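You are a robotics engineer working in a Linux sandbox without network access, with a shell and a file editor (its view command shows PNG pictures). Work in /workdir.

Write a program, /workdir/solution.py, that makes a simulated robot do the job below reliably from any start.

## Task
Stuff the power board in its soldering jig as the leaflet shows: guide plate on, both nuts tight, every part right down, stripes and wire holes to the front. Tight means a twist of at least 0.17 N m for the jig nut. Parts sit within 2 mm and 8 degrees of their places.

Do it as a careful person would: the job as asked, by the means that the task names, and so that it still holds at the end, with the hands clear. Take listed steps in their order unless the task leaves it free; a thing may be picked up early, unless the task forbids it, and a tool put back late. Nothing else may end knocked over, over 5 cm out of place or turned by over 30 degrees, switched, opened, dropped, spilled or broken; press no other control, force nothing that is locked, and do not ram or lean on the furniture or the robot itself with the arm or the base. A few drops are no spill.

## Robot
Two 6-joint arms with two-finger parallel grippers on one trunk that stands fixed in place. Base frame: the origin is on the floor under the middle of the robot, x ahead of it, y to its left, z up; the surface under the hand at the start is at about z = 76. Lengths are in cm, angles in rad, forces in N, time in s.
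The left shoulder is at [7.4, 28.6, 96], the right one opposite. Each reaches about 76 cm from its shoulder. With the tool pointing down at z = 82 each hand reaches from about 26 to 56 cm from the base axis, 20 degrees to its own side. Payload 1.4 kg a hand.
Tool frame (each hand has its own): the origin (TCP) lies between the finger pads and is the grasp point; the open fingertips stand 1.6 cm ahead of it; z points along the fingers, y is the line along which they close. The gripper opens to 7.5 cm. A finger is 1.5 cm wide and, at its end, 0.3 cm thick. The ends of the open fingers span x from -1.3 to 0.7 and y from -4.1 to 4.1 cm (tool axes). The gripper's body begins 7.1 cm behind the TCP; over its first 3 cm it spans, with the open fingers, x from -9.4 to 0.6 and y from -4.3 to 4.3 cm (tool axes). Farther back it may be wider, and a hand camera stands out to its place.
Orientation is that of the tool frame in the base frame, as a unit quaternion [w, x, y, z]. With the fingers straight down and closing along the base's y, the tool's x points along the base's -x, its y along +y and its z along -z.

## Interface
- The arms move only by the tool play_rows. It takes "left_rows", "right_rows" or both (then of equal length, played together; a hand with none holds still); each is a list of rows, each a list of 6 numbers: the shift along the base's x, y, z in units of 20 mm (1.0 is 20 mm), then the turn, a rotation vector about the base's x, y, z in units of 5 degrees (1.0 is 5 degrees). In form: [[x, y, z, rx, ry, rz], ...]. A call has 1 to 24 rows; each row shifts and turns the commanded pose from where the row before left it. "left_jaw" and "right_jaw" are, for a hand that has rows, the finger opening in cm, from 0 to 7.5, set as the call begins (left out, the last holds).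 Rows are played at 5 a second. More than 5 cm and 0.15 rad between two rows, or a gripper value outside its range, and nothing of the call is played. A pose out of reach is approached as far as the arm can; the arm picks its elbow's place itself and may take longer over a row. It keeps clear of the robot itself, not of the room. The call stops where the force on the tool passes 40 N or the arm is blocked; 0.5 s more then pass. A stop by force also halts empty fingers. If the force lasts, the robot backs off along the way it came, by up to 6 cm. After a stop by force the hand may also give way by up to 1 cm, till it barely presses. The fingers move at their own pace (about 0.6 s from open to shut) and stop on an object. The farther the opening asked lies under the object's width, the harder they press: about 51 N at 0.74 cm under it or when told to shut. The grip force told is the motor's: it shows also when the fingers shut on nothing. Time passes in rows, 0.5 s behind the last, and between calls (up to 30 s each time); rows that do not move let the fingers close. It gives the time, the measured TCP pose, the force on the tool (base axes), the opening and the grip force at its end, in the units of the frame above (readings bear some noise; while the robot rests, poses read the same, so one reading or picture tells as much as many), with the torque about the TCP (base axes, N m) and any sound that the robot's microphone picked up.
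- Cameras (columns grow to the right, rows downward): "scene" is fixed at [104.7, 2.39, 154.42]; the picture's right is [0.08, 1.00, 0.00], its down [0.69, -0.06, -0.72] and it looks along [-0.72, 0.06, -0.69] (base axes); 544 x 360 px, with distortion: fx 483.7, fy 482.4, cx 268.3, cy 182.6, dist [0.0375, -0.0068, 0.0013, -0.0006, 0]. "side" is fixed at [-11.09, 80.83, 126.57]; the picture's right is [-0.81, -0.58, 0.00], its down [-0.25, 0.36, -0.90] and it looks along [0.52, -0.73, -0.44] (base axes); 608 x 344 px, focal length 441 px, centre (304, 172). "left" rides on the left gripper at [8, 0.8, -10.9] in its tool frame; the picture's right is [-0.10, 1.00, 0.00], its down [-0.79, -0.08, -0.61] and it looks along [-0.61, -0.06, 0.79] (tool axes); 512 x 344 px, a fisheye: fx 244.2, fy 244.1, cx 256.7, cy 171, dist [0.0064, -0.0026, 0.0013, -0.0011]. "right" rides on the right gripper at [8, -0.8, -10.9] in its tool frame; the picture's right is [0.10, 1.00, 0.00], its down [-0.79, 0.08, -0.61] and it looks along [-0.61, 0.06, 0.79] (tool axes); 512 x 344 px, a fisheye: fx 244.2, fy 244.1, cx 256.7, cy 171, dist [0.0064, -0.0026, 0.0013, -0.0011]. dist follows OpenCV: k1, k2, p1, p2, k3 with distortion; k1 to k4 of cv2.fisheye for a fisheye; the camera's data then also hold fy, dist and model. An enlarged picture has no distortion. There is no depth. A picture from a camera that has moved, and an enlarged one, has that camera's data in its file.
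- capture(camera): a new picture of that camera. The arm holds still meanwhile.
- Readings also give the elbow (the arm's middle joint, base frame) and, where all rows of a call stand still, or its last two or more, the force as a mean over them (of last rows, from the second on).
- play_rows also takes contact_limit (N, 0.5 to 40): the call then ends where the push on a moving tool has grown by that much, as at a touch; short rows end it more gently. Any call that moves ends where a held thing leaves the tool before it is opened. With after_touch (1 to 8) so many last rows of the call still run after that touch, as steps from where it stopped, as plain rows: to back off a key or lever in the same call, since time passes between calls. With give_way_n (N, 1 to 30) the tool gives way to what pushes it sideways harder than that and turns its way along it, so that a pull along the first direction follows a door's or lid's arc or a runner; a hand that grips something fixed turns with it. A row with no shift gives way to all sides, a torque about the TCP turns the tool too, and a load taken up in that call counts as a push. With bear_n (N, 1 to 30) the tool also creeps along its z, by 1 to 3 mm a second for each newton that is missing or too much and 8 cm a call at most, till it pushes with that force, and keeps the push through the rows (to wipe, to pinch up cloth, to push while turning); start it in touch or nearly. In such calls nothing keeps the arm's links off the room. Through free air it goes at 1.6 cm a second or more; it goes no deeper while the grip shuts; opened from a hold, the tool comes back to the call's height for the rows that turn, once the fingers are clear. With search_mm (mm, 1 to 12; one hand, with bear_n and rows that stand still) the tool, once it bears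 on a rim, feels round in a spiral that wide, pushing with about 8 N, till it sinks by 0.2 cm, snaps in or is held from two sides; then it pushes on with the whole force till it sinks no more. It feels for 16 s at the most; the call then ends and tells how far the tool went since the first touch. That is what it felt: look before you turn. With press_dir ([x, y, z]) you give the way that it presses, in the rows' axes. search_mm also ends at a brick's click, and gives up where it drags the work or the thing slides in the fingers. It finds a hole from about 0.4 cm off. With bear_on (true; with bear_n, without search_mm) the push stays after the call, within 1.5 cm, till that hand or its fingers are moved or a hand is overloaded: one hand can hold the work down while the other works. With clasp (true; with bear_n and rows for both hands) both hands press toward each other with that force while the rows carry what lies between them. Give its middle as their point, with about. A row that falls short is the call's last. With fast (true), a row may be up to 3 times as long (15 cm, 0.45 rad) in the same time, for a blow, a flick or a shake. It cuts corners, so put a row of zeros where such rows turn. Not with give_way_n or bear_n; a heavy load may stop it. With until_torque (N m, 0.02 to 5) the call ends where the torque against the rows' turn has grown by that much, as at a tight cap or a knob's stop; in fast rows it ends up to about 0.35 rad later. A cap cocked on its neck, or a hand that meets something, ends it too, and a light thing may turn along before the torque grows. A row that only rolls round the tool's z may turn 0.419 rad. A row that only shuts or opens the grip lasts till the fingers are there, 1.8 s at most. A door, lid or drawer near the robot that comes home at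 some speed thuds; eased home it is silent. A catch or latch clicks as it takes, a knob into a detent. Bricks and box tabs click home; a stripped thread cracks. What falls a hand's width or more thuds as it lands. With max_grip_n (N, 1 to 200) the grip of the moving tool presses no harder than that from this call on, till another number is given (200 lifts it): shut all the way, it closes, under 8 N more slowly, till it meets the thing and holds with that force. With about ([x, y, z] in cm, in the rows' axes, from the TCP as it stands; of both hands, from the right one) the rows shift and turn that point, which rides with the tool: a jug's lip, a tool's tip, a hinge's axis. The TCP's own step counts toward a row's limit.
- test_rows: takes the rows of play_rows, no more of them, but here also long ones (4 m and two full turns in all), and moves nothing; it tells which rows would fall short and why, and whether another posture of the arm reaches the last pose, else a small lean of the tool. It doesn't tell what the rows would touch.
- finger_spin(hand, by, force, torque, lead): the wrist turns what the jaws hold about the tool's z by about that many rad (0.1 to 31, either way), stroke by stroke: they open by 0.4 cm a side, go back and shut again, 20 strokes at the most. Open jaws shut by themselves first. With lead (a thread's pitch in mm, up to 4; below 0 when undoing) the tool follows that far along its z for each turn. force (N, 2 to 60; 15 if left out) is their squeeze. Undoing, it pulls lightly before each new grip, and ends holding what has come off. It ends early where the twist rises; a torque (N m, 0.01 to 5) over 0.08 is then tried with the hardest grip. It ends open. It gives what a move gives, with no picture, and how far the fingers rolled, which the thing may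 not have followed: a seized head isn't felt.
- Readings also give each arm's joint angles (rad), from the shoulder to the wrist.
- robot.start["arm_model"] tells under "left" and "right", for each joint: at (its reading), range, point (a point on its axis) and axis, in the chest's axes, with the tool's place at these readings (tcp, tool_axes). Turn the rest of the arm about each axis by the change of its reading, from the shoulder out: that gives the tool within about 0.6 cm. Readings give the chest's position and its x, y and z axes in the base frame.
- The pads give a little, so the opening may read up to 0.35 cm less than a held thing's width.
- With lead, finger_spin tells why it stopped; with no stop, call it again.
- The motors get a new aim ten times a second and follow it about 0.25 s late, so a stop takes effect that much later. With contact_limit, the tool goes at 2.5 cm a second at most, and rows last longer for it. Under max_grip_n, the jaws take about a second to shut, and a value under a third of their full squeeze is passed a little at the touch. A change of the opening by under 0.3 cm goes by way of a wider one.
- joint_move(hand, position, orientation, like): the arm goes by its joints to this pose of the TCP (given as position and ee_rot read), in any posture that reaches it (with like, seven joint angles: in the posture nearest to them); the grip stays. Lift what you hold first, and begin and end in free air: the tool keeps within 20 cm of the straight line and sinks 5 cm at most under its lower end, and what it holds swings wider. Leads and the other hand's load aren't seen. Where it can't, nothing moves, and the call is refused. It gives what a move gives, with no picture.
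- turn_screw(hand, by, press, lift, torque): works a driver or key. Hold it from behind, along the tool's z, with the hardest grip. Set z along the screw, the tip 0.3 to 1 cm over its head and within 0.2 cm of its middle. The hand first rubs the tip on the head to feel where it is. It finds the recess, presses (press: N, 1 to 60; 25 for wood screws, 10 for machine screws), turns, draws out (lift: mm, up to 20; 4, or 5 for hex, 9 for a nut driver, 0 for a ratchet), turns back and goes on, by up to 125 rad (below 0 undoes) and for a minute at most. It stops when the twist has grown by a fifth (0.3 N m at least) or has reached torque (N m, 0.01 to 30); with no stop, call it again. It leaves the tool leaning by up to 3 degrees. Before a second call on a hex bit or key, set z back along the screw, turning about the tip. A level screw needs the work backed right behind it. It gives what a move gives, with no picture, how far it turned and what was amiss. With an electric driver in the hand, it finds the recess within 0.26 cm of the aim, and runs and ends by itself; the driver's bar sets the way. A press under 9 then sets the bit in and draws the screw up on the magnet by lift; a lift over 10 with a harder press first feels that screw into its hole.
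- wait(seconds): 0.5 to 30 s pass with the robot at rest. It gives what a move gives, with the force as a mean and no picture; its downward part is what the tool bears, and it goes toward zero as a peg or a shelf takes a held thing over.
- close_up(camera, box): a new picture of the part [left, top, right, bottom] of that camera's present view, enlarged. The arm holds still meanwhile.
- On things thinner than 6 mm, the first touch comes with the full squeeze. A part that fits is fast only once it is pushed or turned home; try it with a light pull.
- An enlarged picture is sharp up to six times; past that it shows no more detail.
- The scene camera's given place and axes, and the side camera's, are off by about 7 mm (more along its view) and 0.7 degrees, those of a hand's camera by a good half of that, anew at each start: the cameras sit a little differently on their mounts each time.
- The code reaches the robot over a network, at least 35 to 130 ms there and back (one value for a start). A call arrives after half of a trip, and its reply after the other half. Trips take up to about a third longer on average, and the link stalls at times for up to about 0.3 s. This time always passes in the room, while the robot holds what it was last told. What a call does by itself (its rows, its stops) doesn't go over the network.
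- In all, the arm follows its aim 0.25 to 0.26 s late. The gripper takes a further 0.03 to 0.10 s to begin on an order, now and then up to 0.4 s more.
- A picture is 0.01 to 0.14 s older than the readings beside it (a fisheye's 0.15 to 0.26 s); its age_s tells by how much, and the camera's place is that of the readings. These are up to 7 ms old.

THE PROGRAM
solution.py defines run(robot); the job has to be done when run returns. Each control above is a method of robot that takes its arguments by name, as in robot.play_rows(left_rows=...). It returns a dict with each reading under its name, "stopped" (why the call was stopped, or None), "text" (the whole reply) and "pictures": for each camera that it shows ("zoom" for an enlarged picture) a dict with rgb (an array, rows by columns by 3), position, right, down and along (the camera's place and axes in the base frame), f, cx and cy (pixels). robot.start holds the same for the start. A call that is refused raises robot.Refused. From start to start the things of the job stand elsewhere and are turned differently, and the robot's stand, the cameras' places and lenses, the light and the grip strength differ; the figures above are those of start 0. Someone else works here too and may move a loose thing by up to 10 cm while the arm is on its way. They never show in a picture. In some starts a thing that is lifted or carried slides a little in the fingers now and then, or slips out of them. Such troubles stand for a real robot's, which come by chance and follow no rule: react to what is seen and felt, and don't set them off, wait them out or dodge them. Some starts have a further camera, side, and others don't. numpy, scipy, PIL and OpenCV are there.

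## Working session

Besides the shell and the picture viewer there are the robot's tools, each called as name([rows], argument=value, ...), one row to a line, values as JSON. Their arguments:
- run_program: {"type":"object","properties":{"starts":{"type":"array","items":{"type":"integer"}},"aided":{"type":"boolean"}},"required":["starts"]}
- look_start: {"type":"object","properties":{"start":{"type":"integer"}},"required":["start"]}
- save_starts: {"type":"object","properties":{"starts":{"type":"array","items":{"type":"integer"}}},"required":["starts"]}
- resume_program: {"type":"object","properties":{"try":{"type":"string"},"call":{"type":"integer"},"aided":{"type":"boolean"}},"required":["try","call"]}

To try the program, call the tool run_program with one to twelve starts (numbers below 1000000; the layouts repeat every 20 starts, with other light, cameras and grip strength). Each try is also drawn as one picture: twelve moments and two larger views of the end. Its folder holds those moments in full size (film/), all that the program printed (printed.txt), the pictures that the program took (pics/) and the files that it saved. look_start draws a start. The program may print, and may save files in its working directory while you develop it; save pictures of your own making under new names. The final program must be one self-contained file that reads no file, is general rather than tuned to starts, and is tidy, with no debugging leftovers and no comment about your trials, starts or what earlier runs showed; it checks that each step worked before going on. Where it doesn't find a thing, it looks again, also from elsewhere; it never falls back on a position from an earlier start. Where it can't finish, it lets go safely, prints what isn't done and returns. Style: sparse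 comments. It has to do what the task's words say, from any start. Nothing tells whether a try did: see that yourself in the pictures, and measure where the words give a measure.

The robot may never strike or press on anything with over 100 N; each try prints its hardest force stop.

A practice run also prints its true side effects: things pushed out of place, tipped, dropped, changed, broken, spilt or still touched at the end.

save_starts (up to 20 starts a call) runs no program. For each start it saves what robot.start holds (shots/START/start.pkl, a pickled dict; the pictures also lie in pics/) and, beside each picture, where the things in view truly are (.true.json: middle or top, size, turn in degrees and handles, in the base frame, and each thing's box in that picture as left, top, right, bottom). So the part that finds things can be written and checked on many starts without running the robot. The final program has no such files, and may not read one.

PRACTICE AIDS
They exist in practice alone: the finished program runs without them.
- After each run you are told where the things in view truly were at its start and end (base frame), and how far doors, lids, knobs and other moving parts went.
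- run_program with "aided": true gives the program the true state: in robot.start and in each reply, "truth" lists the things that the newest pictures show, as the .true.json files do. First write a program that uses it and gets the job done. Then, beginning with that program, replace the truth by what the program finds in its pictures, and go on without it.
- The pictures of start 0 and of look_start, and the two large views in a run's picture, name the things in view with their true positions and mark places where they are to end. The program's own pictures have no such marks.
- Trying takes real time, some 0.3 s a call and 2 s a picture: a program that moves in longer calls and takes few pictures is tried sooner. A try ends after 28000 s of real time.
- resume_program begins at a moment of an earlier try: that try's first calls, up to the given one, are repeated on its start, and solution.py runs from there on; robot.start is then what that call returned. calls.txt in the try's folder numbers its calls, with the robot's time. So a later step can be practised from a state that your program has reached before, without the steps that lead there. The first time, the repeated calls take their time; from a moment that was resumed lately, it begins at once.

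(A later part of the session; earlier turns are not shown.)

```bash
cd /workdir; cat src/b_view.py; cat src/c_arm.py
```

```text
class View:
    """An undistorted picture from a hand's camera. Poses given to it map a thing's axes to the camera's."""

    def __init__(self, picture):
        self.rgb = picture["rgb"]
        self.f = picture["f"]
        self.centre = np.array([picture["cx"], picture["cy"]])
        self.size = np.array(self.rgb.shape[1::-1])
        self.smooth = cv2.GaussianBlur(self.rgb.astype(np.float32), (0, 0), 0.7)
        self.hidden = np.zeros(self.rgb.shape[:2], np.uint8)

    def project(self, T, X):
        Y = apply(T, X)
        return Y[..., :2] / np.maximum(Y[..., 2:], 0.5) * self.f + self.centre

    def hide(self, T, X, margin=3):
        hull = cv2.convexHull(np.clip(self.project(T, X), -5000, 5000).astype(np.int32))
        cv2.fillConvexPoly(self.hidden, hull, 1)
        cv2.polylines(self.hidden, [hull], True, 1, 2 * margin)

    def shows(self, u, margin=3):
        inside = ((u > margin) & (u < self.size - 1 - margin)).all(-1)
        i = np.clip(np.rint(u), 0, self.size - 1).astype(int)
        return inside & (self.hidden[i[..., 1], i[..., 0]] == 0)

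    def sample(self, u, image=None):
        u = np.asarray(u, np.float32)
        flat = u.reshape(-1, 2)
        flat = np.resize(flat, (len(flat) // 1024 + 1, 1024, 2))
        image = self.smooth if image is None else image
        out = cv2.remap(image, flat, None, cv2.INTER_LINEAR, borderMode=cv2.BORDER_REPLICATE)
        return out.reshape((-1,) + image.shape[2:])[:u.size // 2].reshape(u.shape[:-1] + image.shape[2:])

    def normals(self, T, edges):
        u = self.project(T, edges[:, :3])
        t = self.project(T, edges[:, :3] + 0.01 * edges[:, 3:6]) - u
        t /= norm(t, axis=1, keepdims=True) + 1e-9
        return u, np.c_[-t[:, 1], t[:, 0]]

    def find_edges(self, T, edges, reach, colour=None, least=2.0):
        """For each model point, the strongest step in the picture along its normal."""
        u, n = self.normals(T, edges)
        s = np.arange(-reach - 1, reach + 1.01, 0.5)
        t = np.c_[n[:, 1], -n[:, 0]]
        spots = u[:, None, None] + n[:, None, None] * s[:, None, None] + t[:, None, None] * np.array([-1.5, 0, 1.5])[:, None]
        profile = self.sample(spots).mean(2)
        if colour is not None:
            profile = np.where(np.abs(edges[:, 6:, None]) == COLOUR, self.sample(spots, colour).mean(2)[..., None], profile)
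        step = profile[:, 2:] - profile[:, :-2]
        power = norm(step, axis=2) * (step.sum(2) * edges[:, 6:] >= 0)
        s = s[1:-1]
        k = np.arange(len(u))
        i = np.argmax((power * np.exp(-0.5 * (s / reach) ** 2))[:, 1:-1], axis=1) + 1
        for _ in range(2):
            i = np.clip(i + (power[k, i + 1] > power[k, i]) - (power[k, i - 1] > power[k, i]), 1, len(s) - 2)
        a, b, c = power[k, i - 1], power[k, i], power[k, i + 1]
        d = s[i] + 0.5 * np.clip(0.5 * (a - c) / np.minimum(a - 2 * b + c, -1e-6), -1, 1)
        seen = self.shows(u)
        found = u + n * d[:, None]
        return found, n, seen, seen & (b > least) & self.shows(found)

    def fit(self, T, model, spread, reaches=(6, 3, 1.5), colour=None, least=2.0, prior=None):
        """Moves T till the model's edges lie on the picture's. Returns it with the share of points that agree."""
        prior = T if prior is None else prior
        weight = 1 / np.maximum(np.asarray(spread, float), 1e-6)
        for reach in reaches:
            edges = model(inv(T)[:3, 3]) if callable(model) else model
            found, n, seen, good = self.find_edges(T, edges, reach, colour, least)
            X, found, n = edges[good, :3], found[good], n[good]
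            for _ in range(4):
                Y = apply(T, X)
                miss = ((Y[:, :2] / Y[:, 2:] * self.f + self.centre - found) * n).sum(1)
                g = np.c_[n, -(n * Y[:, :2]).sum(1) / Y[:, 2]] * self.f / Y[:, 2:] @ T[:3, :3]
                J = np.c_[g, np.cross(X, g)]
                w = 1 / (1 + (miss / max(0.5, reach / 3)) ** 2) / max(0.7, reach / 3) ** 2
                H = J.T @ (J * w[:, None]) + np.diag(weight ** 2)
                T = T @ nudge(-np.linalg.solve(H, J.T @ (w * miss) + weight ** 2 * gap(prior, T)))
        self.covariance = inv(H)
        self.points = int((np.abs(miss) < 1).sum())
        self.share = self.points / max(seen.sum(), 12)
        return T, self.share

    def balance(self, grey):
        """Sorts the pixels by colour, given how the grey of the fingers looks."""
        c = self.smooth / (grey / grey.mean()).astype(np.float32)
        self.redness = np.maximum(c[..., 0] - c[..., 1], 0)
        total = c.sum(2) + 10
        self.tint = np.dstack([3 * (c[..., 0] - c[..., 1]) / total,
                               3 * ((c[..., 0] + c[..., 1]) / 2 - c[..., 2]) / total,
                               0.2 * np.log(total / (grey.sum() + 10), dtype=np.float32)])
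        tints = np.array([t for _, t in PALETTE], np.float32)
        self.labels = np.argmax(self.tint @ tints.T - (tints ** 2).sum(1) / 2, axis=2)

    def where(self, *colours):
        return np.isin([name for name, _ in PALETTE], colours)[self.labels] & (self.hidden == 0)

    def share_of(self, T, points, *colours):
        """The share of these points in sight that have one of the colours."""
        u = self.project(T, points[:, :3])
        u = np.rint(u[self.shows(u)]).astype(int)
        return self.where(*colours)[u[:, 1], u[:, 0]].sum() / max(len(u), 1)

    def contrast(self, *colours):
        """+1 on these colours, -1 on others, 0 where the view is hidden."""
        return cv2.GaussianBlur(2 * self.where(*colours).astype(np.float32) - (self.hidden == 0), (0, 0), 1.0)

    def scan(self, thing, centre, radius, yaws):
        """Level poses at the centre's height where the view is like a thing's stencil of +1 and -1, the best first."""
        n, m = int(radius / thing.cell), int(thing.extent / thing.cell)
        grid = np.stack(np.meshgrid(*[np.arange(-n - m, n + m + 1) * thing.cell] * 2), -1)
        X, image, layers = np.dstack([grid, 0 * grid[..., 0]]) + centre, thing.image(self), []
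        for level in thing.levels:
            u = self.project(self.world, X + (0, 0, level))
            layers.append(self.sample(u, image) * (self.shows(u) & (apply(self.world, X)[..., 2] > 1)))
        top, scores = cv2.GaussianBlur(np.min(layers, 0).astype(np.float32), (0, 0), 3 * thing.cell), []
        for yaw in yaws:
            local = grid[n:-n, n:-n] @ rz(yaw)[:2, :2]
            form = thing.stencil(local[..., 0], local[..., 1]).astype(np.float32)
            form /= 2 * np.where(form > 0, (form > 0).sum(), (form < 0).sum())
            scores.append(cv2.matchTemplate(top, form, cv2.TM_CCORR))
        best = np.max(scores, 0)
        peaks = np.argwhere((best > thing.enough) & (best == cv2.dilate(best, np.ones((15, 15)))))
        return [pose(X[j + m, i + m], rz(yaws[np.argmax([s[j, i] for s in scores])]))
                for j, i in sorted(peaks, key=lambda p: -best[tuple(p)])]


class Trouble(Exception):
    """A step went wrong, and may be tried again."""


class Slip(Trouble):
    """A held thing got away."""


class Defeat(Exception):
    """A step went wrong for good."""


class Chain:
    """An arm's kinematics."""
    JOINTS = [0, 1, 3, 4, 5, 6]

    def __init__(self, model, chest):
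        self.at = np.array(model["at"])[self.JOINTS]
        self.limits = np.array(model["range"])[self.JOINTS]
        self.points = apply(chest, np.array(model["point"])[self.JOINTS])
        self.axes = np.array(model["axis"])[self.JOINTS] @ chest[:3, :3].T
        self.axes /= norm(self.axes, axis=1, keepdims=True)
        self.tool = chest @ pose(model["tcp"], rot(rotvec(np.array(model["tool_axes"]).T)))

    def forward(self, q):
        T, axes, points = np.eye(4), [], []
        for axis, point, angle in zip(self.axes, self.points, q - self.at):
            axes.append(T[:3, :3] @ axis)
            points.append(apply(T, point))
            R = rot(axis * angle)
            T = T @ pose(point - R @ point, R)
        T = T @ self.tool
        return T, np.c_[np.cross(axes, T[:3, 3] - np.array(points)), axes].T

    def solve(self, goal, q):
        """Joint angles for a pose, or None where it is out of comfortable reach."""
        for _ in range(25):
            T, J = self.forward(q)
            miss = np.r_[goal[:3, 3] - T[:3, 3], rotvec(goal[:3, :3] @ T[:3, :3].T)]
            if norm(miss) < 1e-4:
                return q
            step = np.linalg.lstsq(J, miss, rcond=None)[0]
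            q = q + step * min(1, 0.4 / np.abs(step).max())
        return None

    def reach(self, q):
        """The way from the shoulder to the wrist."""
        def moved(joint):
            return apply(self.forward(np.r_[q[:joint], self.at[joint:]])[0] @ inv(self.tool), self.points[joint])

        return moved(3) - moved(1)

    def easy(self, q, margin, stretch):
        """Whether the joints keep a margin to their limits, and the elbow is stretched no more than this share."""
        if q is None:
            return False
        span = norm(self.points[2] - self.points[1]) + norm(self.points[3] - self.points[2])
        within = (q > self.limits[:, 0] + margin) & (q < self.limits[:, 1] - margin)
        return within.all() and norm(self.reach(q)) < span * stretch


class Arm:
    """Moves one arm against its joints' friction and keeps track of where its tool truly is."""
    PLAY = np.array([3.0, 2.2, 2.5, 3.0, 2.8, 2.5]) * 1e-3
    BAND = np.array([9, 28.5, 19, 17, 16, 16]) * 1e-3
    SCATTER = np.array([1.0, 2.5, 2.5, 1.8, 1.8, 1.8]) * 1e-3
    STIFFNESS = np.array([80, 80, 80, 10, 10, 10]) * 100.0
    # Spread of the errors in the readings: passing and lasting ones of the joints, of the stand, of the tool.
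    ERRORS = np.r_[[0.0025] * 6, [0.04] * 6, 2, 2, 1, 0.012, 0.012, 0.06, [0.2] * 3, [0.008] * 3]
    NIMBLE = [1, 3, 4, 5]
    HUB = pose((45, 0, 80))
    WIDE, MIDDLE, NEAR = [76, 0, 436, 300], [116, 0, 396, 250], [156, 30, 356, 230]

    def __init__(self, robot, side):
        self.robot, self.side = robot, side
        self.way = 1 if side == "left" else -1
        start = robot.start
        chest = pose(start["chest position"], rot(rotvec(np.array(start["chest axes"]).T)))
        self.chain = Chain(start["arm_model"][side], chest)
        self.q = np.array(start[side + "_joint angles"])[Chain.JOINTS]
        self.errors, self.doubt = np.zeros(24), np.diag(self.ERRORS ** 2)
        J = self.chain.forward(self.q)[1][:3]
        self.doubt[6:12, 6:12] = inv(inv(self.doubt[6:12, 6:12]) + J.T @ J / 0.6 ** 2)
        self.take(start)
        self.command = self.q.copy()
        self.friction = self.BAND.copy()
        self.variance = np.array([np.diag([0.01, 0.12 * band]) ** 2 for band in self.BAND])
        camera = start["pictures"][side]
        axes = rot(rotvec(np.c_[camera["right"], camera["down"], camera["along"]]))
        self.eye = inv(pose(camera["position"], axes)) @ self.tool
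        self.grey = self.load = self.local = self.span = None
        self.calibrated = False

    def take(self, reply):
        """Notes a reading. The links follow the motors only once the gears' play is taken up."""
        self.reply = reply
        motors = np.array(reply[self.side + "_joint angles"])[Chain.JOINTS]
        before, self.q = self.q, np.clip(self.q, motors - self.PLAY, motors + self.PLAY)
        kept = np.r_[np.exp(-norm(self.q - before) / 0.6 - 0.04 * (self.q != before)), np.ones(18)]
        self.errors = self.errors * kept
        self.doubt = self.doubt * np.outer(kept, kept) + np.diag((1 - kept ** 2) * self.ERRORS ** 2)
        self.tool = self.place(self.errors)
        self.opening = reply[self.side + "_grip_width"]
        self.squeeze = reply[self.side + "_finger_force"]
        self.torque = reply[self.side + "_wrist_torque"][2]

    def stand(self, errors):
        return self.HUB @ nudge(errors[12:18]) @ inv(self.HUB)

    def place(self, errors, turn=0):
        return self.stand(errors) @ self.chain.forward(self.q + turn + errors[:6] + errors[6:12])[0] @ nudge(errors[18:])

    def jacobian(self, q, point):
        T, J = self.chain.forward(q + self.errors[6:12])
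        turn = rot(self.errors[15:18])
        return np.r_[turn @ (J[:3] + np.cross(J[3:].T, T[:3, :3] @ point).T), turn @ J[3:]]

    def joints(self, T, near):
        error = self.errors[:6] + self.errors[6:12]
        q = self.chain.solve(inv(self.stand(self.errors)) @ T @ inv(nudge(self.errors[18:])), near + error)
        return None if q is None else q - error

    def solved(self, T, near):
        """Joint angles for a pose, which is drawn toward the shoulder where it is just out of reach."""
        back = (self.chain.points[0] - T[:3, 3]) * (1, 1, 0)
        near = np.r_[near[:2], max(near[2], 0.6), near[3:]]
        for shortfall in np.arange(0, 4, 0.1):
            q = self.joints(pose(back / norm(back) * shortfall) @ T, near)
            if self.chain.easy(q, 0.0, 0.989):
                return q
        raise Trouble("a pose is out of the %s arm's reach" % self.side)

    def reaches(self, T, stretch=0.978):
        return self.chain.easy(self.joints(T, self.chain.at), 0.09, stretch)

    def observe(self, view, seen, known, unknown=(0, 0, 0, 0, 0, 0)):
        """A Kalman filter for the errors, fed with a thing as seen in a view and its known place."""
        def miss(errors):
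            return gap(seen, self.eye @ inv(self.place(errors)) @ known)

        noise = view.covariance + np.diag(np.add(unknown, [0.01] * 3 + [0.0004] * 3) ** 2)
        errors = self.errors
        for attempt in range(3):
            e = miss(errors)
            H = np.array([miss(errors + d) - e for d in np.eye(24) * 1e-5]).T / 1e-5
            if attempt == 0:
                surprise = e @ np.linalg.solve(H @ self.doubt @ H.T + noise, e)
                self.doubt[:6, :6] += np.eye(6) * 0.0007 ** 2 * max(surprise - 10, 0)
            S = H @ self.doubt @ H.T + noise
            gain = self.doubt @ H.T @ inv(S)
            errors = self.errors + gain @ (H @ (errors - self.errors) - e)
        self.doubt = self.doubt - gain @ S @ gain.T
        self.errors, self.doubt = errors, (self.doubt + self.doubt.T) / 2
        self.tool = self.place(errors)
        view.world = self.eye @ inv(self.tool)

    # Motion

    def band_at(self, q):
        """How far each joint's command has to lead before the joint moves. For the shoulder this grows with the reach."""
        return self.friction * np.r_[1, 0.1 + norm(self.chain.reach(q)[:2]) / 44.5, 1, 1, 1, 1]

    @property
    def band(self):
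        return self.band_at(self.q)

    def play(self, commands, jaw=None, free=True, **options):
        rows, T = [], self.chain.forward(self.command)[0]
        for command in commands:
            N = self.chain.forward(command)[0]
            shift, turn = N[:3, 3] - T[:3, 3], rotvec(N[:3, :3] @ T[:3, :3].T)
            parts = int(max(norm(shift) / 4.8, norm(turn) / 0.145) / (3 if options.get("fast") else 1)) + 1
            rows += [list(np.r_[shift / 2, np.degrees(turn) / 5] / parts)] * parts
            T = N
        if jaw is not None:
            options[self.side + "_jaw"] = float(np.clip(jaw, 0, 7.5))
        before = self.q
        for chunk in np.array_split(rows, (len(rows) - 1) // 24 + 1):
            self.take(self.robot.play_rows(**{self.side + "_rows": chunk.tolist()}, **options))
            if self.load and self.opening < self.span - 0.6:
                self.forget_slack()
                name, self.span = self.load.name, self.opening
                self.load = self.load if self.opening > 0.7 else None
                raise Slip("the %s slipped in the fingers" % name)
            if self.reply["stopped"]:
                self.forget_slack()
                return False
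        self.command = np.array(commands[-1])
        self.variance[:, 0, 0] += (norm(self.q - before) * 0.008) ** 2 + 1e-6
        if free:
            self.learn_slack(self.q - before)
        return True

    def learn_slack(self, travel):
        """A Kalman filter for the middle and the width of each joint's dead band."""
        slack = self.command - self.q
        way = np.sign(slack)
        ran = travel * way > 0.003
        H = np.c_[np.ones(6), way * self.band / self.friction]
        PH = np.einsum("jab,jb->ja", self.variance, H)
        gain = PH * (ran / ((PH * H).sum(1) + (2.2 * self.SCATTER) ** 2 + (0.012 * travel) ** 2))[:, None]
        middle, width = gain.T * (slack - way * self.band)
        self.variance -= gain[:, :, None] * PH[:, None]
        self.variance[:, 1, 1] += (0.004 * self.BAND) ** 2
        self.friction = np.clip(self.friction + width, 0.7 * self.BAND, 1.4 * self.BAND)
        self.command = self.command - middle
        if (np.abs(self.command - self.q) > self.band + 0.07)[1:3].any():
            self.forget_slack()

    def forget_slack(self):
        self.command = self.q.copy()
        self.variance[:, 0, 0] += self.band ** 2

    def route(self, goals, step):
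        """Joint angles along straight lines through the goals."""
        path, T = [self.q], self.tool
        for goal in goals:
            turn = rotvec(goal[:3, :3] @ T[:3, :3].T)
            n = int(max(norm(goal[:3, 3] - T[:3, 3]) / step, norm(turn) / min(0.13, 0.1 * step))) + 1
            for t in np.arange(1, n + 1) / n:
                path.append(self.solved(pose(T[:3, 3] + t * (goal[:3, 3] - T[:3, 3]), rot(turn * t) @ T[:3, :3]), path[-1]))
            T = goal

    def follow(self, path, rest=1, **options):
        """Leads each joint by its dead band, on the side to which it is going."""
        slack, commands = self.command - self.q, []
        anchor = path[0].copy()
        for q in path[1:]:
            going, band = np.abs(q - anchor) > 0.002, self.band_at(q)
            slack = np.where(going, np.sign(q - anchor) * band, np.clip(slack, -band, band))
            anchor = np.where(going, q, anchor)
            commands.append(q + slack)
        return self.play(commands + commands[-1:] * rest, **options)

    def go(self, *goals, step=2.5, **options):
        return self.follow(self.route(goals, step), **options)

    def miss(self, goal, point, arc=False):
        """What is left to a goal at a point of the tool, in cm and degrees, and how the joints act on that.
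        With arc, it leaves out what lowering the shoulder to the goal's height would put right."""
        T, J = self.tool, self.jacobian(self.q, point)
        miss = np.r_[apply(goal, point) - apply(T, point), np.degrees(rotvec(goal[:3, :3] @ T[:3, :3].T))]
        J, slide = np.r_[J[:3], np.degrees(J[3:])], np.eye(6)
        if arc:
            slide[:, 2] += slide[2] - J[:, 1] / J[2, 1]
        return slide @ miss, slide @ J

    def near(self, goal, within, point, arc=False):
        return (np.abs(self.miss(goal, point, arc)[0]) < within).all()

    def settle(self, goal, within, point, arc=False, tries=4):
        """Nudges as few joints as will do, till a point of the tool is within these cm and degrees of the goal."""
        for _ in range(tries):
            if self.near(goal, within, point, arc):
                return
            miss, J = self.miss(goal, point, arc)
            miss, J = miss / within, (J.T / within).T
            best, change = np.inf, None
            for used in itertools.product((False, True), repeat=6):
                A = J * used
                d = np.linalg.solve(A.T @ A + np.eye(6) * 400, A.T @ miss)
                cost = norm(A @ d - miss) ** 2 + norm(A * self.SCATTER) ** 2 + 400 * norm(d) ** 2
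                if any(used) and cost < best:
                    best, change = cost, d
            way, slack = np.sign(change), self.command - self.q
            lead = np.where(way != 0, way * np.maximum(self.band, way * slack), 0.5 * slack)
            self.play([self.q + change + lead] * 2)

    def shoulder_turn(self, q, height):
        return np.eye(6)[1] * height / self.jacobian(q, PAD)[2, 1]

    def over(self, T, height):
        """The pose from which a dip by this height ends at T."""
        q = self.solved(T, self.q)
        return self.place(self.errors, q + self.shoulder_turn(q, height) - self.q)

    def dip(self, depth, free=False):
        """Lowers the tool by the shoulder alone: joints that stick and slip apart would take it off its line."""
        turn = self.shoulder_turn(self.q, -depth)
        lead = np.sign(turn) * np.maximum(self.band, np.sign(turn) * (self.command - self.q))
        self.variance[1, 0, 0] += 0.01 ** 2
        self.play([self.q + lead + turn * t for t in np.r_[np.linspace(0, 1, int(depth / 0.3) + 2), 1]], free=free)

    def creep(self, steps, point):
        """Takes a point of the held thing through short steps of (pose, force, rows) by the shoulder and wrist alone."""
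        J, here = self.jacobian(self.q, apply(self.local, point)), apply(self.tool @ self.local, point)
        turn, commands = np.zeros(6), []
        for T, force, rows in steps:
            before, turn = turn, np.zeros(6)
            turn[self.NIMBLE] = np.linalg.solve(J[np.ix_([0, 1, 2, 5], self.NIMBLE)], np.r_[apply(T, point) - here, 0])
            strain = J[:3].T @ (rz(yaw_of(T)) @ force) / self.STIFFNESS
            lead = np.clip((turn - before) / 0.002, -1, 1) * self.band
            commands += list(self.q + strain + lead + np.linspace(before, turn, rows + 1)[1:])
        self.play(commands + commands[-1:], free=False)

    def bear(self, steps, point=(0, 0, 0), local=None, free=False, **options):
        """Takes a held thing through steps of (pose, force, rows). The joints' springs give the force at a point of it."""
        path, local = [self.q], self.local if local is None else local
        for T, force, rows in steps:
            q = self.solved(T @ inv(local), path[-1])
            load = self.jacobian(q, apply(local, point))[:3].T @ (rz(yaw_of(T)) @ force)
            path += list(np.linspace(path[-1], q + load / self.STIFFNESS, rows + 1)[1:])
        return self.follow(np.array(path), free=free, **options)

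    def held_off(self, T, point=(0, 0, 0)):
        """How far a point of the held thing is from where a pose would have it."""
        return offset(T @ pose(point), self.tool @ self.local @ pose(point))

    def fingertip_depth(self):
        """How far the fingers reach below the held thing's top."""
        return -apply(inv(self.local), np.array(FINGER_HULLS[0]))[:, 2].min()

    def grip(self, opening, rows=3, **options):
        self.play([(self.command + self.q) / 2] * rows, jaw=opening, free=False, **options)
        self.variance[:, 0, 0] += 0.003 ** 2

    # Sight

    def look(self, box=WIDE):
        view = View(self.robot.close_up(camera=self.side, box=list(box))["pictures"]["zoom"])
        view.world = self.eye @ inv(self.tool)
        if self.grey is not None:
            for way, hull in itertools.product((-1, 1), FINGER_HULLS):
                view.hide(self.eye, (np.array(hull) + (0, self.opening / 2, 0)) * (1, way, 1))
            view.hide(self.eye, GRIPPER_BODY)
            view.balance(self.grey * self.finger_colour(view).mean() / self.grey.mean())
        return view

    def learn_camera(self):
        """Finds the camera's true place on the hand, and its colour cast, from the look of the fingers."""
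        self.grey = None
        view = self.look([166, 90, 346, 270])
        edges = finger_edges(self.opening)
        brightness = np.log(view.smooth.max(2) + 10)
        best = (-np.inf, None)
        for depth in np.arange(-1.6, 1.7, 0.4):
            T = pose((0, 0, depth)) @ self.eye
            u, n = view.normals(T, edges)
            span = np.arange(-50, 51, 2)
            shifts = np.stack(np.meshgrid(span, span), -1).reshape(-1, 1, 2)
            steps = view.sample(shifts + u - 3 * n, brightness) - view.sample(shifts + u + 3 * n, brightness)
            score = np.clip(steps, -0.3, 0.3).mean(1)
            if score.max() > best[0]:
                best = (score.max(), pose(np.r_[shifts[score.argmax(), 0] * 14.5 / view.f, 0]) @ T)
        eye, share = view.fit(best[1], edges, (0.5, 0.5, 0.5, 0.001, 0.001, 0.003), (5, 3, 2, 1.5), least=4)
        if share < 0.8:
            return False
        self.eye = eye
        self.grey = self.finger_colour(view)
        return True

    def finger_colour(self, view):
        spots = [(0.8, way * (self.opening / 2 + y), z) for way in (-1, 1) for y in (0.6, 0.8, 1.0) for z in (-2.8, -3.2, -3.6)]
        return np.median(view.sample(view.project(self.eye, spots)), axis=0)
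```

```bash
cd /workdir; sed -n 1,330p src/d_job.py
```

```text
BENCH = 78.0
FAIR = np.array([0.12, 0.12, 0.2, 1.0, 1.0, 1.0])
LEANS = range(12, 52, 3)
STATIONS = [(44, 10, 90.5), (44, 18, 92), (44, 26, 90.5), (38, 13, 90), (37, 27, 91), (44, 35, 91), (50, 20, 91),
            (40, 3, 91), (31, 18, 91), (50, 28, 90)]
# For each attempt at a window: the aim's shift to the back, a round part's turn, and whether to change the leading corner.
ATTEMPTS = [(-0.1, 0, False), (-0.1, 0, False), (-0.1, 0, True), (0.05, 3, False), (-0.25, -3, False), (0.05, -3, True),
            (-0.25, 3, True), (0.2, -3, False), (-0.4, 3, False), (-0.1, 0, False)]
# The wrist's reading in N m that shows a nut to be tight. Friction makes up at most 0.2 of it.
TIGHT = 0.4


def tipped(home, corner, inward, height, rise):
    """A thing over its place, with one bottom corner low and drawn inward, and the far sides risen."""
    shift = np.r_[-np.sign(corner[:2]) * inward, height]
    slope = rise / (2 * corner[:2])
    return home @ pose(corner + shift, rot([-slope[1], slope[0], 0])) @ pose(-corner)


def shake(T, across, down):
    """Steps that push a thing down and to all sides in turn."""
    return [(T, (across * x, across * y, -down), 2) for x, y in ((1, 0), (0, 1), (-1, 0), (0, -1), (1, 0), (0, 0))]


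def turned(axis, height, yaw):
    return raised(axis, height) @ pose(R=rz(yaw))


def within(values, limits):
    return bool((np.abs(values) < limits).all())


class Job:
    def __init__(self, robot):
        self.arms = self.left, self.right = Arm(robot, "left"), Arm(robot, "right")
        self.jig, self.board, self.plate = Jig(), Board(), Plate()
        self.datum, self.clear = self.jig, BENCH + 6
        self.wanted = {NUT.name: len(STUDS), **{name: len(windows) for name, windows in WINDOWS.items()}}
        self.loose, self.missed, self.nutted = [], [], set()

    # Getting about

    def aloft(self, arm, T):
        """A pose of the tool, raised till the hand and its load clear everything on the bench."""
        return raised(T, max(0, self.clear + (arm.load.hang if arm.load else 2) - T[2, 3]))

    def move(self, arm, goal, step, **options):
        for _ in range(2):
            way = [goal] if apart(goal, arm.tool) < 2 else [self.aloft(arm, arm.tool), self.aloft(arm, goal), goal]
            if arm.go(*way, step=step if len(way) > 1 else 1.2, **options):
                return
        raise Trouble("the %s arm's way is blocked" % arm.side)

    def parked(self, arm):
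        return arm.way * arm.tool[1, 3] > 41 and arm.tool[0, 3] < 30

    def park(self, arm):
        if not self.parked(arm):
            self.move(arm, pose((26, arm.way * 44, 95), DOWN), 4.5)

    def travel(self, arm, goal, **options):
        self.park(self.right if arm is self.left else self.left)
        self.move(arm, goal, 3.0, **options)

    def lookout(self, arm, x, y, z, yaw=0.0, jaw=7.5):
        """Brings the hand over a place, leaning out as far as its reach needs."""
        for lean in range(0, 46, 3):
            T = pose((x, y, z), rz(yaw) @ ry(-lean) @ DOWN)
            if arm.reaches(T):
                return self.travel(arm, self.aloft(arm, T), jaw=None if arm.load else jaw)

    # Finding things

    def learn(self, arm):
        for x, y, jaw in ((38, 18, 4.5), (40, 10, 3.0), (36, 26, 5.0), (42, 18, 3.5)):
            self.lookout(arm, x, arm.way * y, 94, jaw=jaw)
            if arm.learn_camera():
                return
        raise Trouble("can't make out the %s hand's fingers" % arm.side)

    def level_by(self, arm, view, seen):
        """Corrects the arm's tilt by a thing that lies level, and gives that thing's place."""
        if seen is None or tilt_of(inv(view.world) @ seen) > 10:
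            return None
        arm.observe(view, seen, levelled(inv(view.world) @ seen), (9, 9, 9, 0.001, 0.001, 1))
        return levelled(inv(view.world) @ seen)

    def search(self, thing, yaws=np.arange(0, 360, 4)):
        arm = self.left
        stations = [(38, 18), (38, 36), (38, 2), (30, 26), (30, 8), (42, 48), (44, 26)]
        for x, y in sorted(stations, key=lambda s: norm(arm.tool[:2, 3] - s)):
            self.lookout(arm, x, y, 94)
            view = arm.look()
            seen = thing.seek(view, np.array([x + 5, y, BENCH]), 24, yaws)
            if seen is not None and tilt_of(inv(view.world) @ seen) < 12:
                thing.place = levelled(inv(view.world) @ seen)
                return
        raise Trouble("can't find the " + thing.name)

    def anchor(self, arm, view, slack=0.6, seek=True):
        """Corrects the arm's pose by the jig, or by the guide plate once that is on."""
        T = self.datum.place
        seen = self.datum.match(view, view.world @ T, slack, slack < 0.7) if slack < 2 else None
        if seen is None and seek:
            seen = self.datum.seek(view, T[:3, 3], 2 * slack + 1, yaw_of(T) + np.arange(-12, 13, 3))
        if seen is None or not seek and view.points < 100:
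            return False
        place = levelled(inv(view.world) @ seen)
        if arm.calibrated and slack > 2 and apart(place, T) > 1.5:
            self.datum.place = raised(place, T[2, 3] - place[2, 3])
            raise Trouble("the jig has moved")
        arm.observe(view, seen, T)
        return True

    def calibrate(self, arm, looks=4):
        """Looks at the jig from several sides."""
        done = 0
        for x, y, z, yaw in ((-7, 6, 11, 0), (-6, -3, 9, 0), (-2, 9, 8, -30), (-9, 1, 8, 20), (-3, 4, 13, 0), (-8, 9, 14, 0)):
            self.lookout(arm, *self.datum.place[:3, 3] + (x, arm.way * y, z), arm.way * yaw)
            view = arm.look()
            if arm.load:
                arm.load.hide(view, arm.eye @ arm.local)
            done += self.anchor(arm, view, (5, 1.5, 0.8)[min(done, 2)])
            if done == looks:
                break
        if done < looks / 2:
            raise Trouble("lost sight of the jig")
        arm.calibrated = True

    def hide_nearer(self, view, T):
        """Leaves out of a view the things that stand nearer to the camera than a place."""
        eye = inv(view.world)[:3, 3]
        limit = norm(T[:2, 3] - eye[:2]) - 1
        for piece in self.loose:
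            if norm(piece.place[:2, 3] - eye[:2]) < limit:
                piece.hide(view, view.world @ piece.place)
        for x, y, w, h, top in self.plate.blocks if self.datum is self.plate else ():
            if norm(apply(self.plate.place, (x, y, 0))[:2] - eye[:2]) < limit:
                view.hide(view.world @ self.plate.place, np.vstack([corners(x, y, w, h, 0), corners(x, y, w, h, top)]), 2)

    def spot(self, view, kind, x, y, radius):
        """The loose small things of a kind that a view shows near a point."""
        plate, pieces = self.plate.place, []
        for T in view.scan(kind, np.array([x, y, plate[2, 3] + kind.rests]), radius, yaw_of(plate) + kind.yaws)[:8]:
            seen = kind.match(view, view.world @ T, 0.4)
            if seen is not None and not inside(*gap(plate, inv(view.world) @ seen)[:2], 0, 0, 30, 17):
                pieces.append(kind.piece(view, seen))
        return pieces

    def pieces(self, kind, among=None):
        return [piece for piece in (self.loose if among is None else among) if piece.name == kind.name]

    def doubts(self, piece):
        return (not piece.sure) + sum(apart(piece.place, other.place) < 1.5 for other in self.pieces(piece, self.missed))

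    def note(self, piece):
        same = [other for other in self.pieces(piece) if apart(piece.place, other.place) < 1.5]
        if all((piece.sure, piece.points) > (other.sure, other.points) for other in same):
            self.loose = [other for other in self.loose if other not in same] + [piece]

    def take_stock(self, kind):
        """Looks over the bench till it knows of enough loose things of a kind, and notes the others on its way."""
        missed = [piece for piece in self.pieces(kind, self.missed) if piece.sure]
        likely = missed[-1].place[:2, 3] if missed else apply(self.plate.place, kind.likely)[:2]
        stations = [(arm, (x, arm.way * y, z)) for arm in self.arms for x, y, z in STATIONS]
        for looked, (arm, station) in enumerate(sorted(stations, key=lambda s: norm(likely - s[1][:2]))):
            if sum(looked > 3 or not self.doubts(piece) for piece in self.pieces(kind)) >= self.wanted[kind.name]:
                return
            self.lookout(arm, *station)
            view = arm.look()
            self.anchor(arm, view, seek=False)
            for other in [NUT] + PARTS:
                for piece in self.spot(view, other, *station[:2], 15) if self.wanted[other.name] else ():
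                    self.note(piece)
        if not self.pieces(kind):
            raise Trouble("can't find a " + kind.name)

    def sight_large(self, arm, thing, box=Arm.MIDDLE, leeway=1.5):
        view, before = arm.look(box), thing.place
        seen = thing.match(view, view.world @ before, 0.8)
        if seen is None:
            seen = thing.seek(view, before[:3, 3], 14, np.arange(0, 360, 4))
        thing.place = self.level_by(arm, view, seen)
        if thing.place is None or norm(gap(before, thing.place)[:3]) > leeway:
            raise Trouble("the %s isn't where it was" % thing.name)

    def sight_small(self, arm, piece):
        view = arm.look(Arm.MIDDLE)
        self.anchor(arm, view, seek=False)
        self.hide_nearer(view, piece.place)
        seen = piece.match(view, view.world @ piece.place, 0.5)
        found = self.spot(view, piece, *piece.place[:2, 3], 1.5) if seen is None else [piece.piece(view, seen)]
        return [other.place for other in found[:1]]

    def locate(self, arm, piece, grasp):
        """Looks at a small thing from over it till two looks agree."""
        places = []
        for height in (3.0, 1.6, 2.4, 3.8, 2.0):
            self.travel(arm, raised(piece.place, height) @ grasp, jaw=piece.length + 3)
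            for place in self.sight_small(arm, piece):
                piece.place = place if not places else piece.place
                if any(within(offset(other, place), (0.3, 0.35, 0.3, 1, 1, 5)) for other in places):
                    piece.place = place
                    return
                places.append(place)
            if height < 3 and not places:
                break
        self.missed.append(piece)
        raise Trouble("a %s isn't where it was" % piece.name)

    # Handling

    def close_on(self, arm, thing, grasp):
        """Goes down round a thing, grips it and lifts it."""
        small, goal, wide = isinstance(thing, Block), thing.place @ grasp, arm.opening
        arm.go(goal, step=0.6)
        arm.settle(goal, FAIR, PAD)
        if not arm.near(goal, 3.5 * FAIR, PAD):
            raise Trouble("the hand didn't get round the " + thing.name)
        local = inv(arm.tool) @ thing.place
        arm.grip(0)
        if not -0.45 < arm.opening - thing.length < (0.15 if small else 0.3):
            arm.grip(wide)
            raise Trouble("the fingers missed the " + thing.name)
        if small:
            # The pads centre a small thing, and turn it till its ends lie flat on them.
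            local[:3, 3] = (inv(arm.tool) @ thing.place)[:3, 3]
            skew = np.cross(local[:3, 0], grasp[0, :3])
            skew -= thing.round_ * (skew @ local[:3, 2]) * local[:3, 2]
            local = pose(local[:3, 3] * (1, 0, 1), rot(skew) @ local[:3, :3])
        arm.load, arm.local, arm.span = thing, local, arm.opening
        arm.go(self.aloft(arm, arm.tool), step=1.5)
        if small:
            self.check_load(arm, arm.look(Arm.NEAR), True)

    def pick_large(self, arm, thing):
        if thing.place is None:
            self.search(thing)
        for height in (5.0, 2.2):
            self.travel(arm, raised(thing.place, height) @ thing.grasp, jaw=thing.length + 2)
            self.sight_large(arm, thing)
        self.close_on(arm, thing, thing.grasp)

    def pick_small(self, arm, piece, lean):
        self.loose.remove(piece)
        self.locate(arm, piece, piece.pinch(lean))
        self.close_on(arm, piece, piece.pinch(lean))

    def check_load(self, arm, view, aloft):
        if isinstance(arm.load, Block):
            self.hide_nearer(view, arm.tool @ arm.local)
        seen = arm.load.match_held(view, arm.eye @ arm.local, apply(inv(arm.local), PAD) if aloft else None)
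        if seen is not None:
            arm.local = inv(arm.eye) @ seen
        arm.load.hide(view, arm.eye @ arm.local)

    def glance(self, arm, aloft=False):
        """Looks how the load sits in the hand, and where the hand is over the jig."""
        view = arm.look(Arm.MIDDLE if isinstance(arm.load, Block) else Arm.WIDE)
        self.check_load(arm, view, aloft)
        return self.anchor(arm, view)

    def line_up(self, arm, landing, height, tolerance, point=(0, 0, 0)):
        """Brings the held thing to where a dip by this height lands a point of it within these cm and degrees."""
        above = self.aloft(arm, landing @ inv(arm.local))
        self.travel(arm, above)
        if not self.glance(arm, True):
            self.calibrate(arm, 1)
            self.travel(arm, above)
        for attempt in range(4):
            goal, spot = arm.over(landing @ inv(arm.local), height), apply(arm.local, point)
            if attempt == 0:
                arm.go(goal, step=0.8)
            elif arm.near(goal, 1.4 * np.array(tolerance), spot, arc=True):
                return
            arm.settle(goal, np.array(tolerance), spot, arc=True)
            self.glance(arm)

    def lift(self, arm, height):
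        arm.go(raised(arm.tool, height), step=0.8)

    def let_go(self, arm, play, height):
        arm.load = None
        arm.go(arm.tool, free=False, rest=0)
        arm.grip(arm.opening + play)
        self.lift(arm, height)

    def put_back(self):
        for arm in self.arms:
            if arm.load:
                thing, T = arm.load, arm.load.place
                self.travel(arm, self.aloft(arm, T @ inv(arm.local)))
                arm.go(raised(T, 0.8) @ inv(arm.local), step=1.2)
                arm.bear([(T, (0, 0, 0), 3), (T, (0, 0, -2.5), 3)])
                self.let_go(arm, 2.0, 3)

    def persist(self, step, *args):
        """Tries a step again where it goes wrong."""
        for left in range(5, -1, -1):
            try:
                self.put_back()
                return step(*args)
            except Trouble as trouble:
                if not left:
                    raise
                print("Trying again:", trouble)

    def withdraw(self):
        self.put_back()
        for arm in self.arms:
            self.park(arm)

    # The board and the guide plate

    def survey(self):
        self.learn(self.right)
        self.learn(self.left)
        self.search(self.jig, np.arange(-150, -29, 4))
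        self.lookout(self.left, *self.jig.place[:2, 3] - (7, 0), 92)
        self.sight_large(self.left, self.jig, Arm.WIDE, 8)
        self.clear = self.jig.place[2, 3] + 4.2
        self.calibrate(self.left)

    def seat_board(self):
        arm, corner, home = self.left, np.array([-10, -6.5, -0.16]), raised(self.jig.place, -0.4)
        self.pick_large(arm, self.board)
        for _ in range(3):
            self.line_up(arm, tipped(home, corner, 0.22, 0.5, 0.65), 0.6, (0.1, 0.1, 0.25, 0.5, 0.8, 0.4))
```

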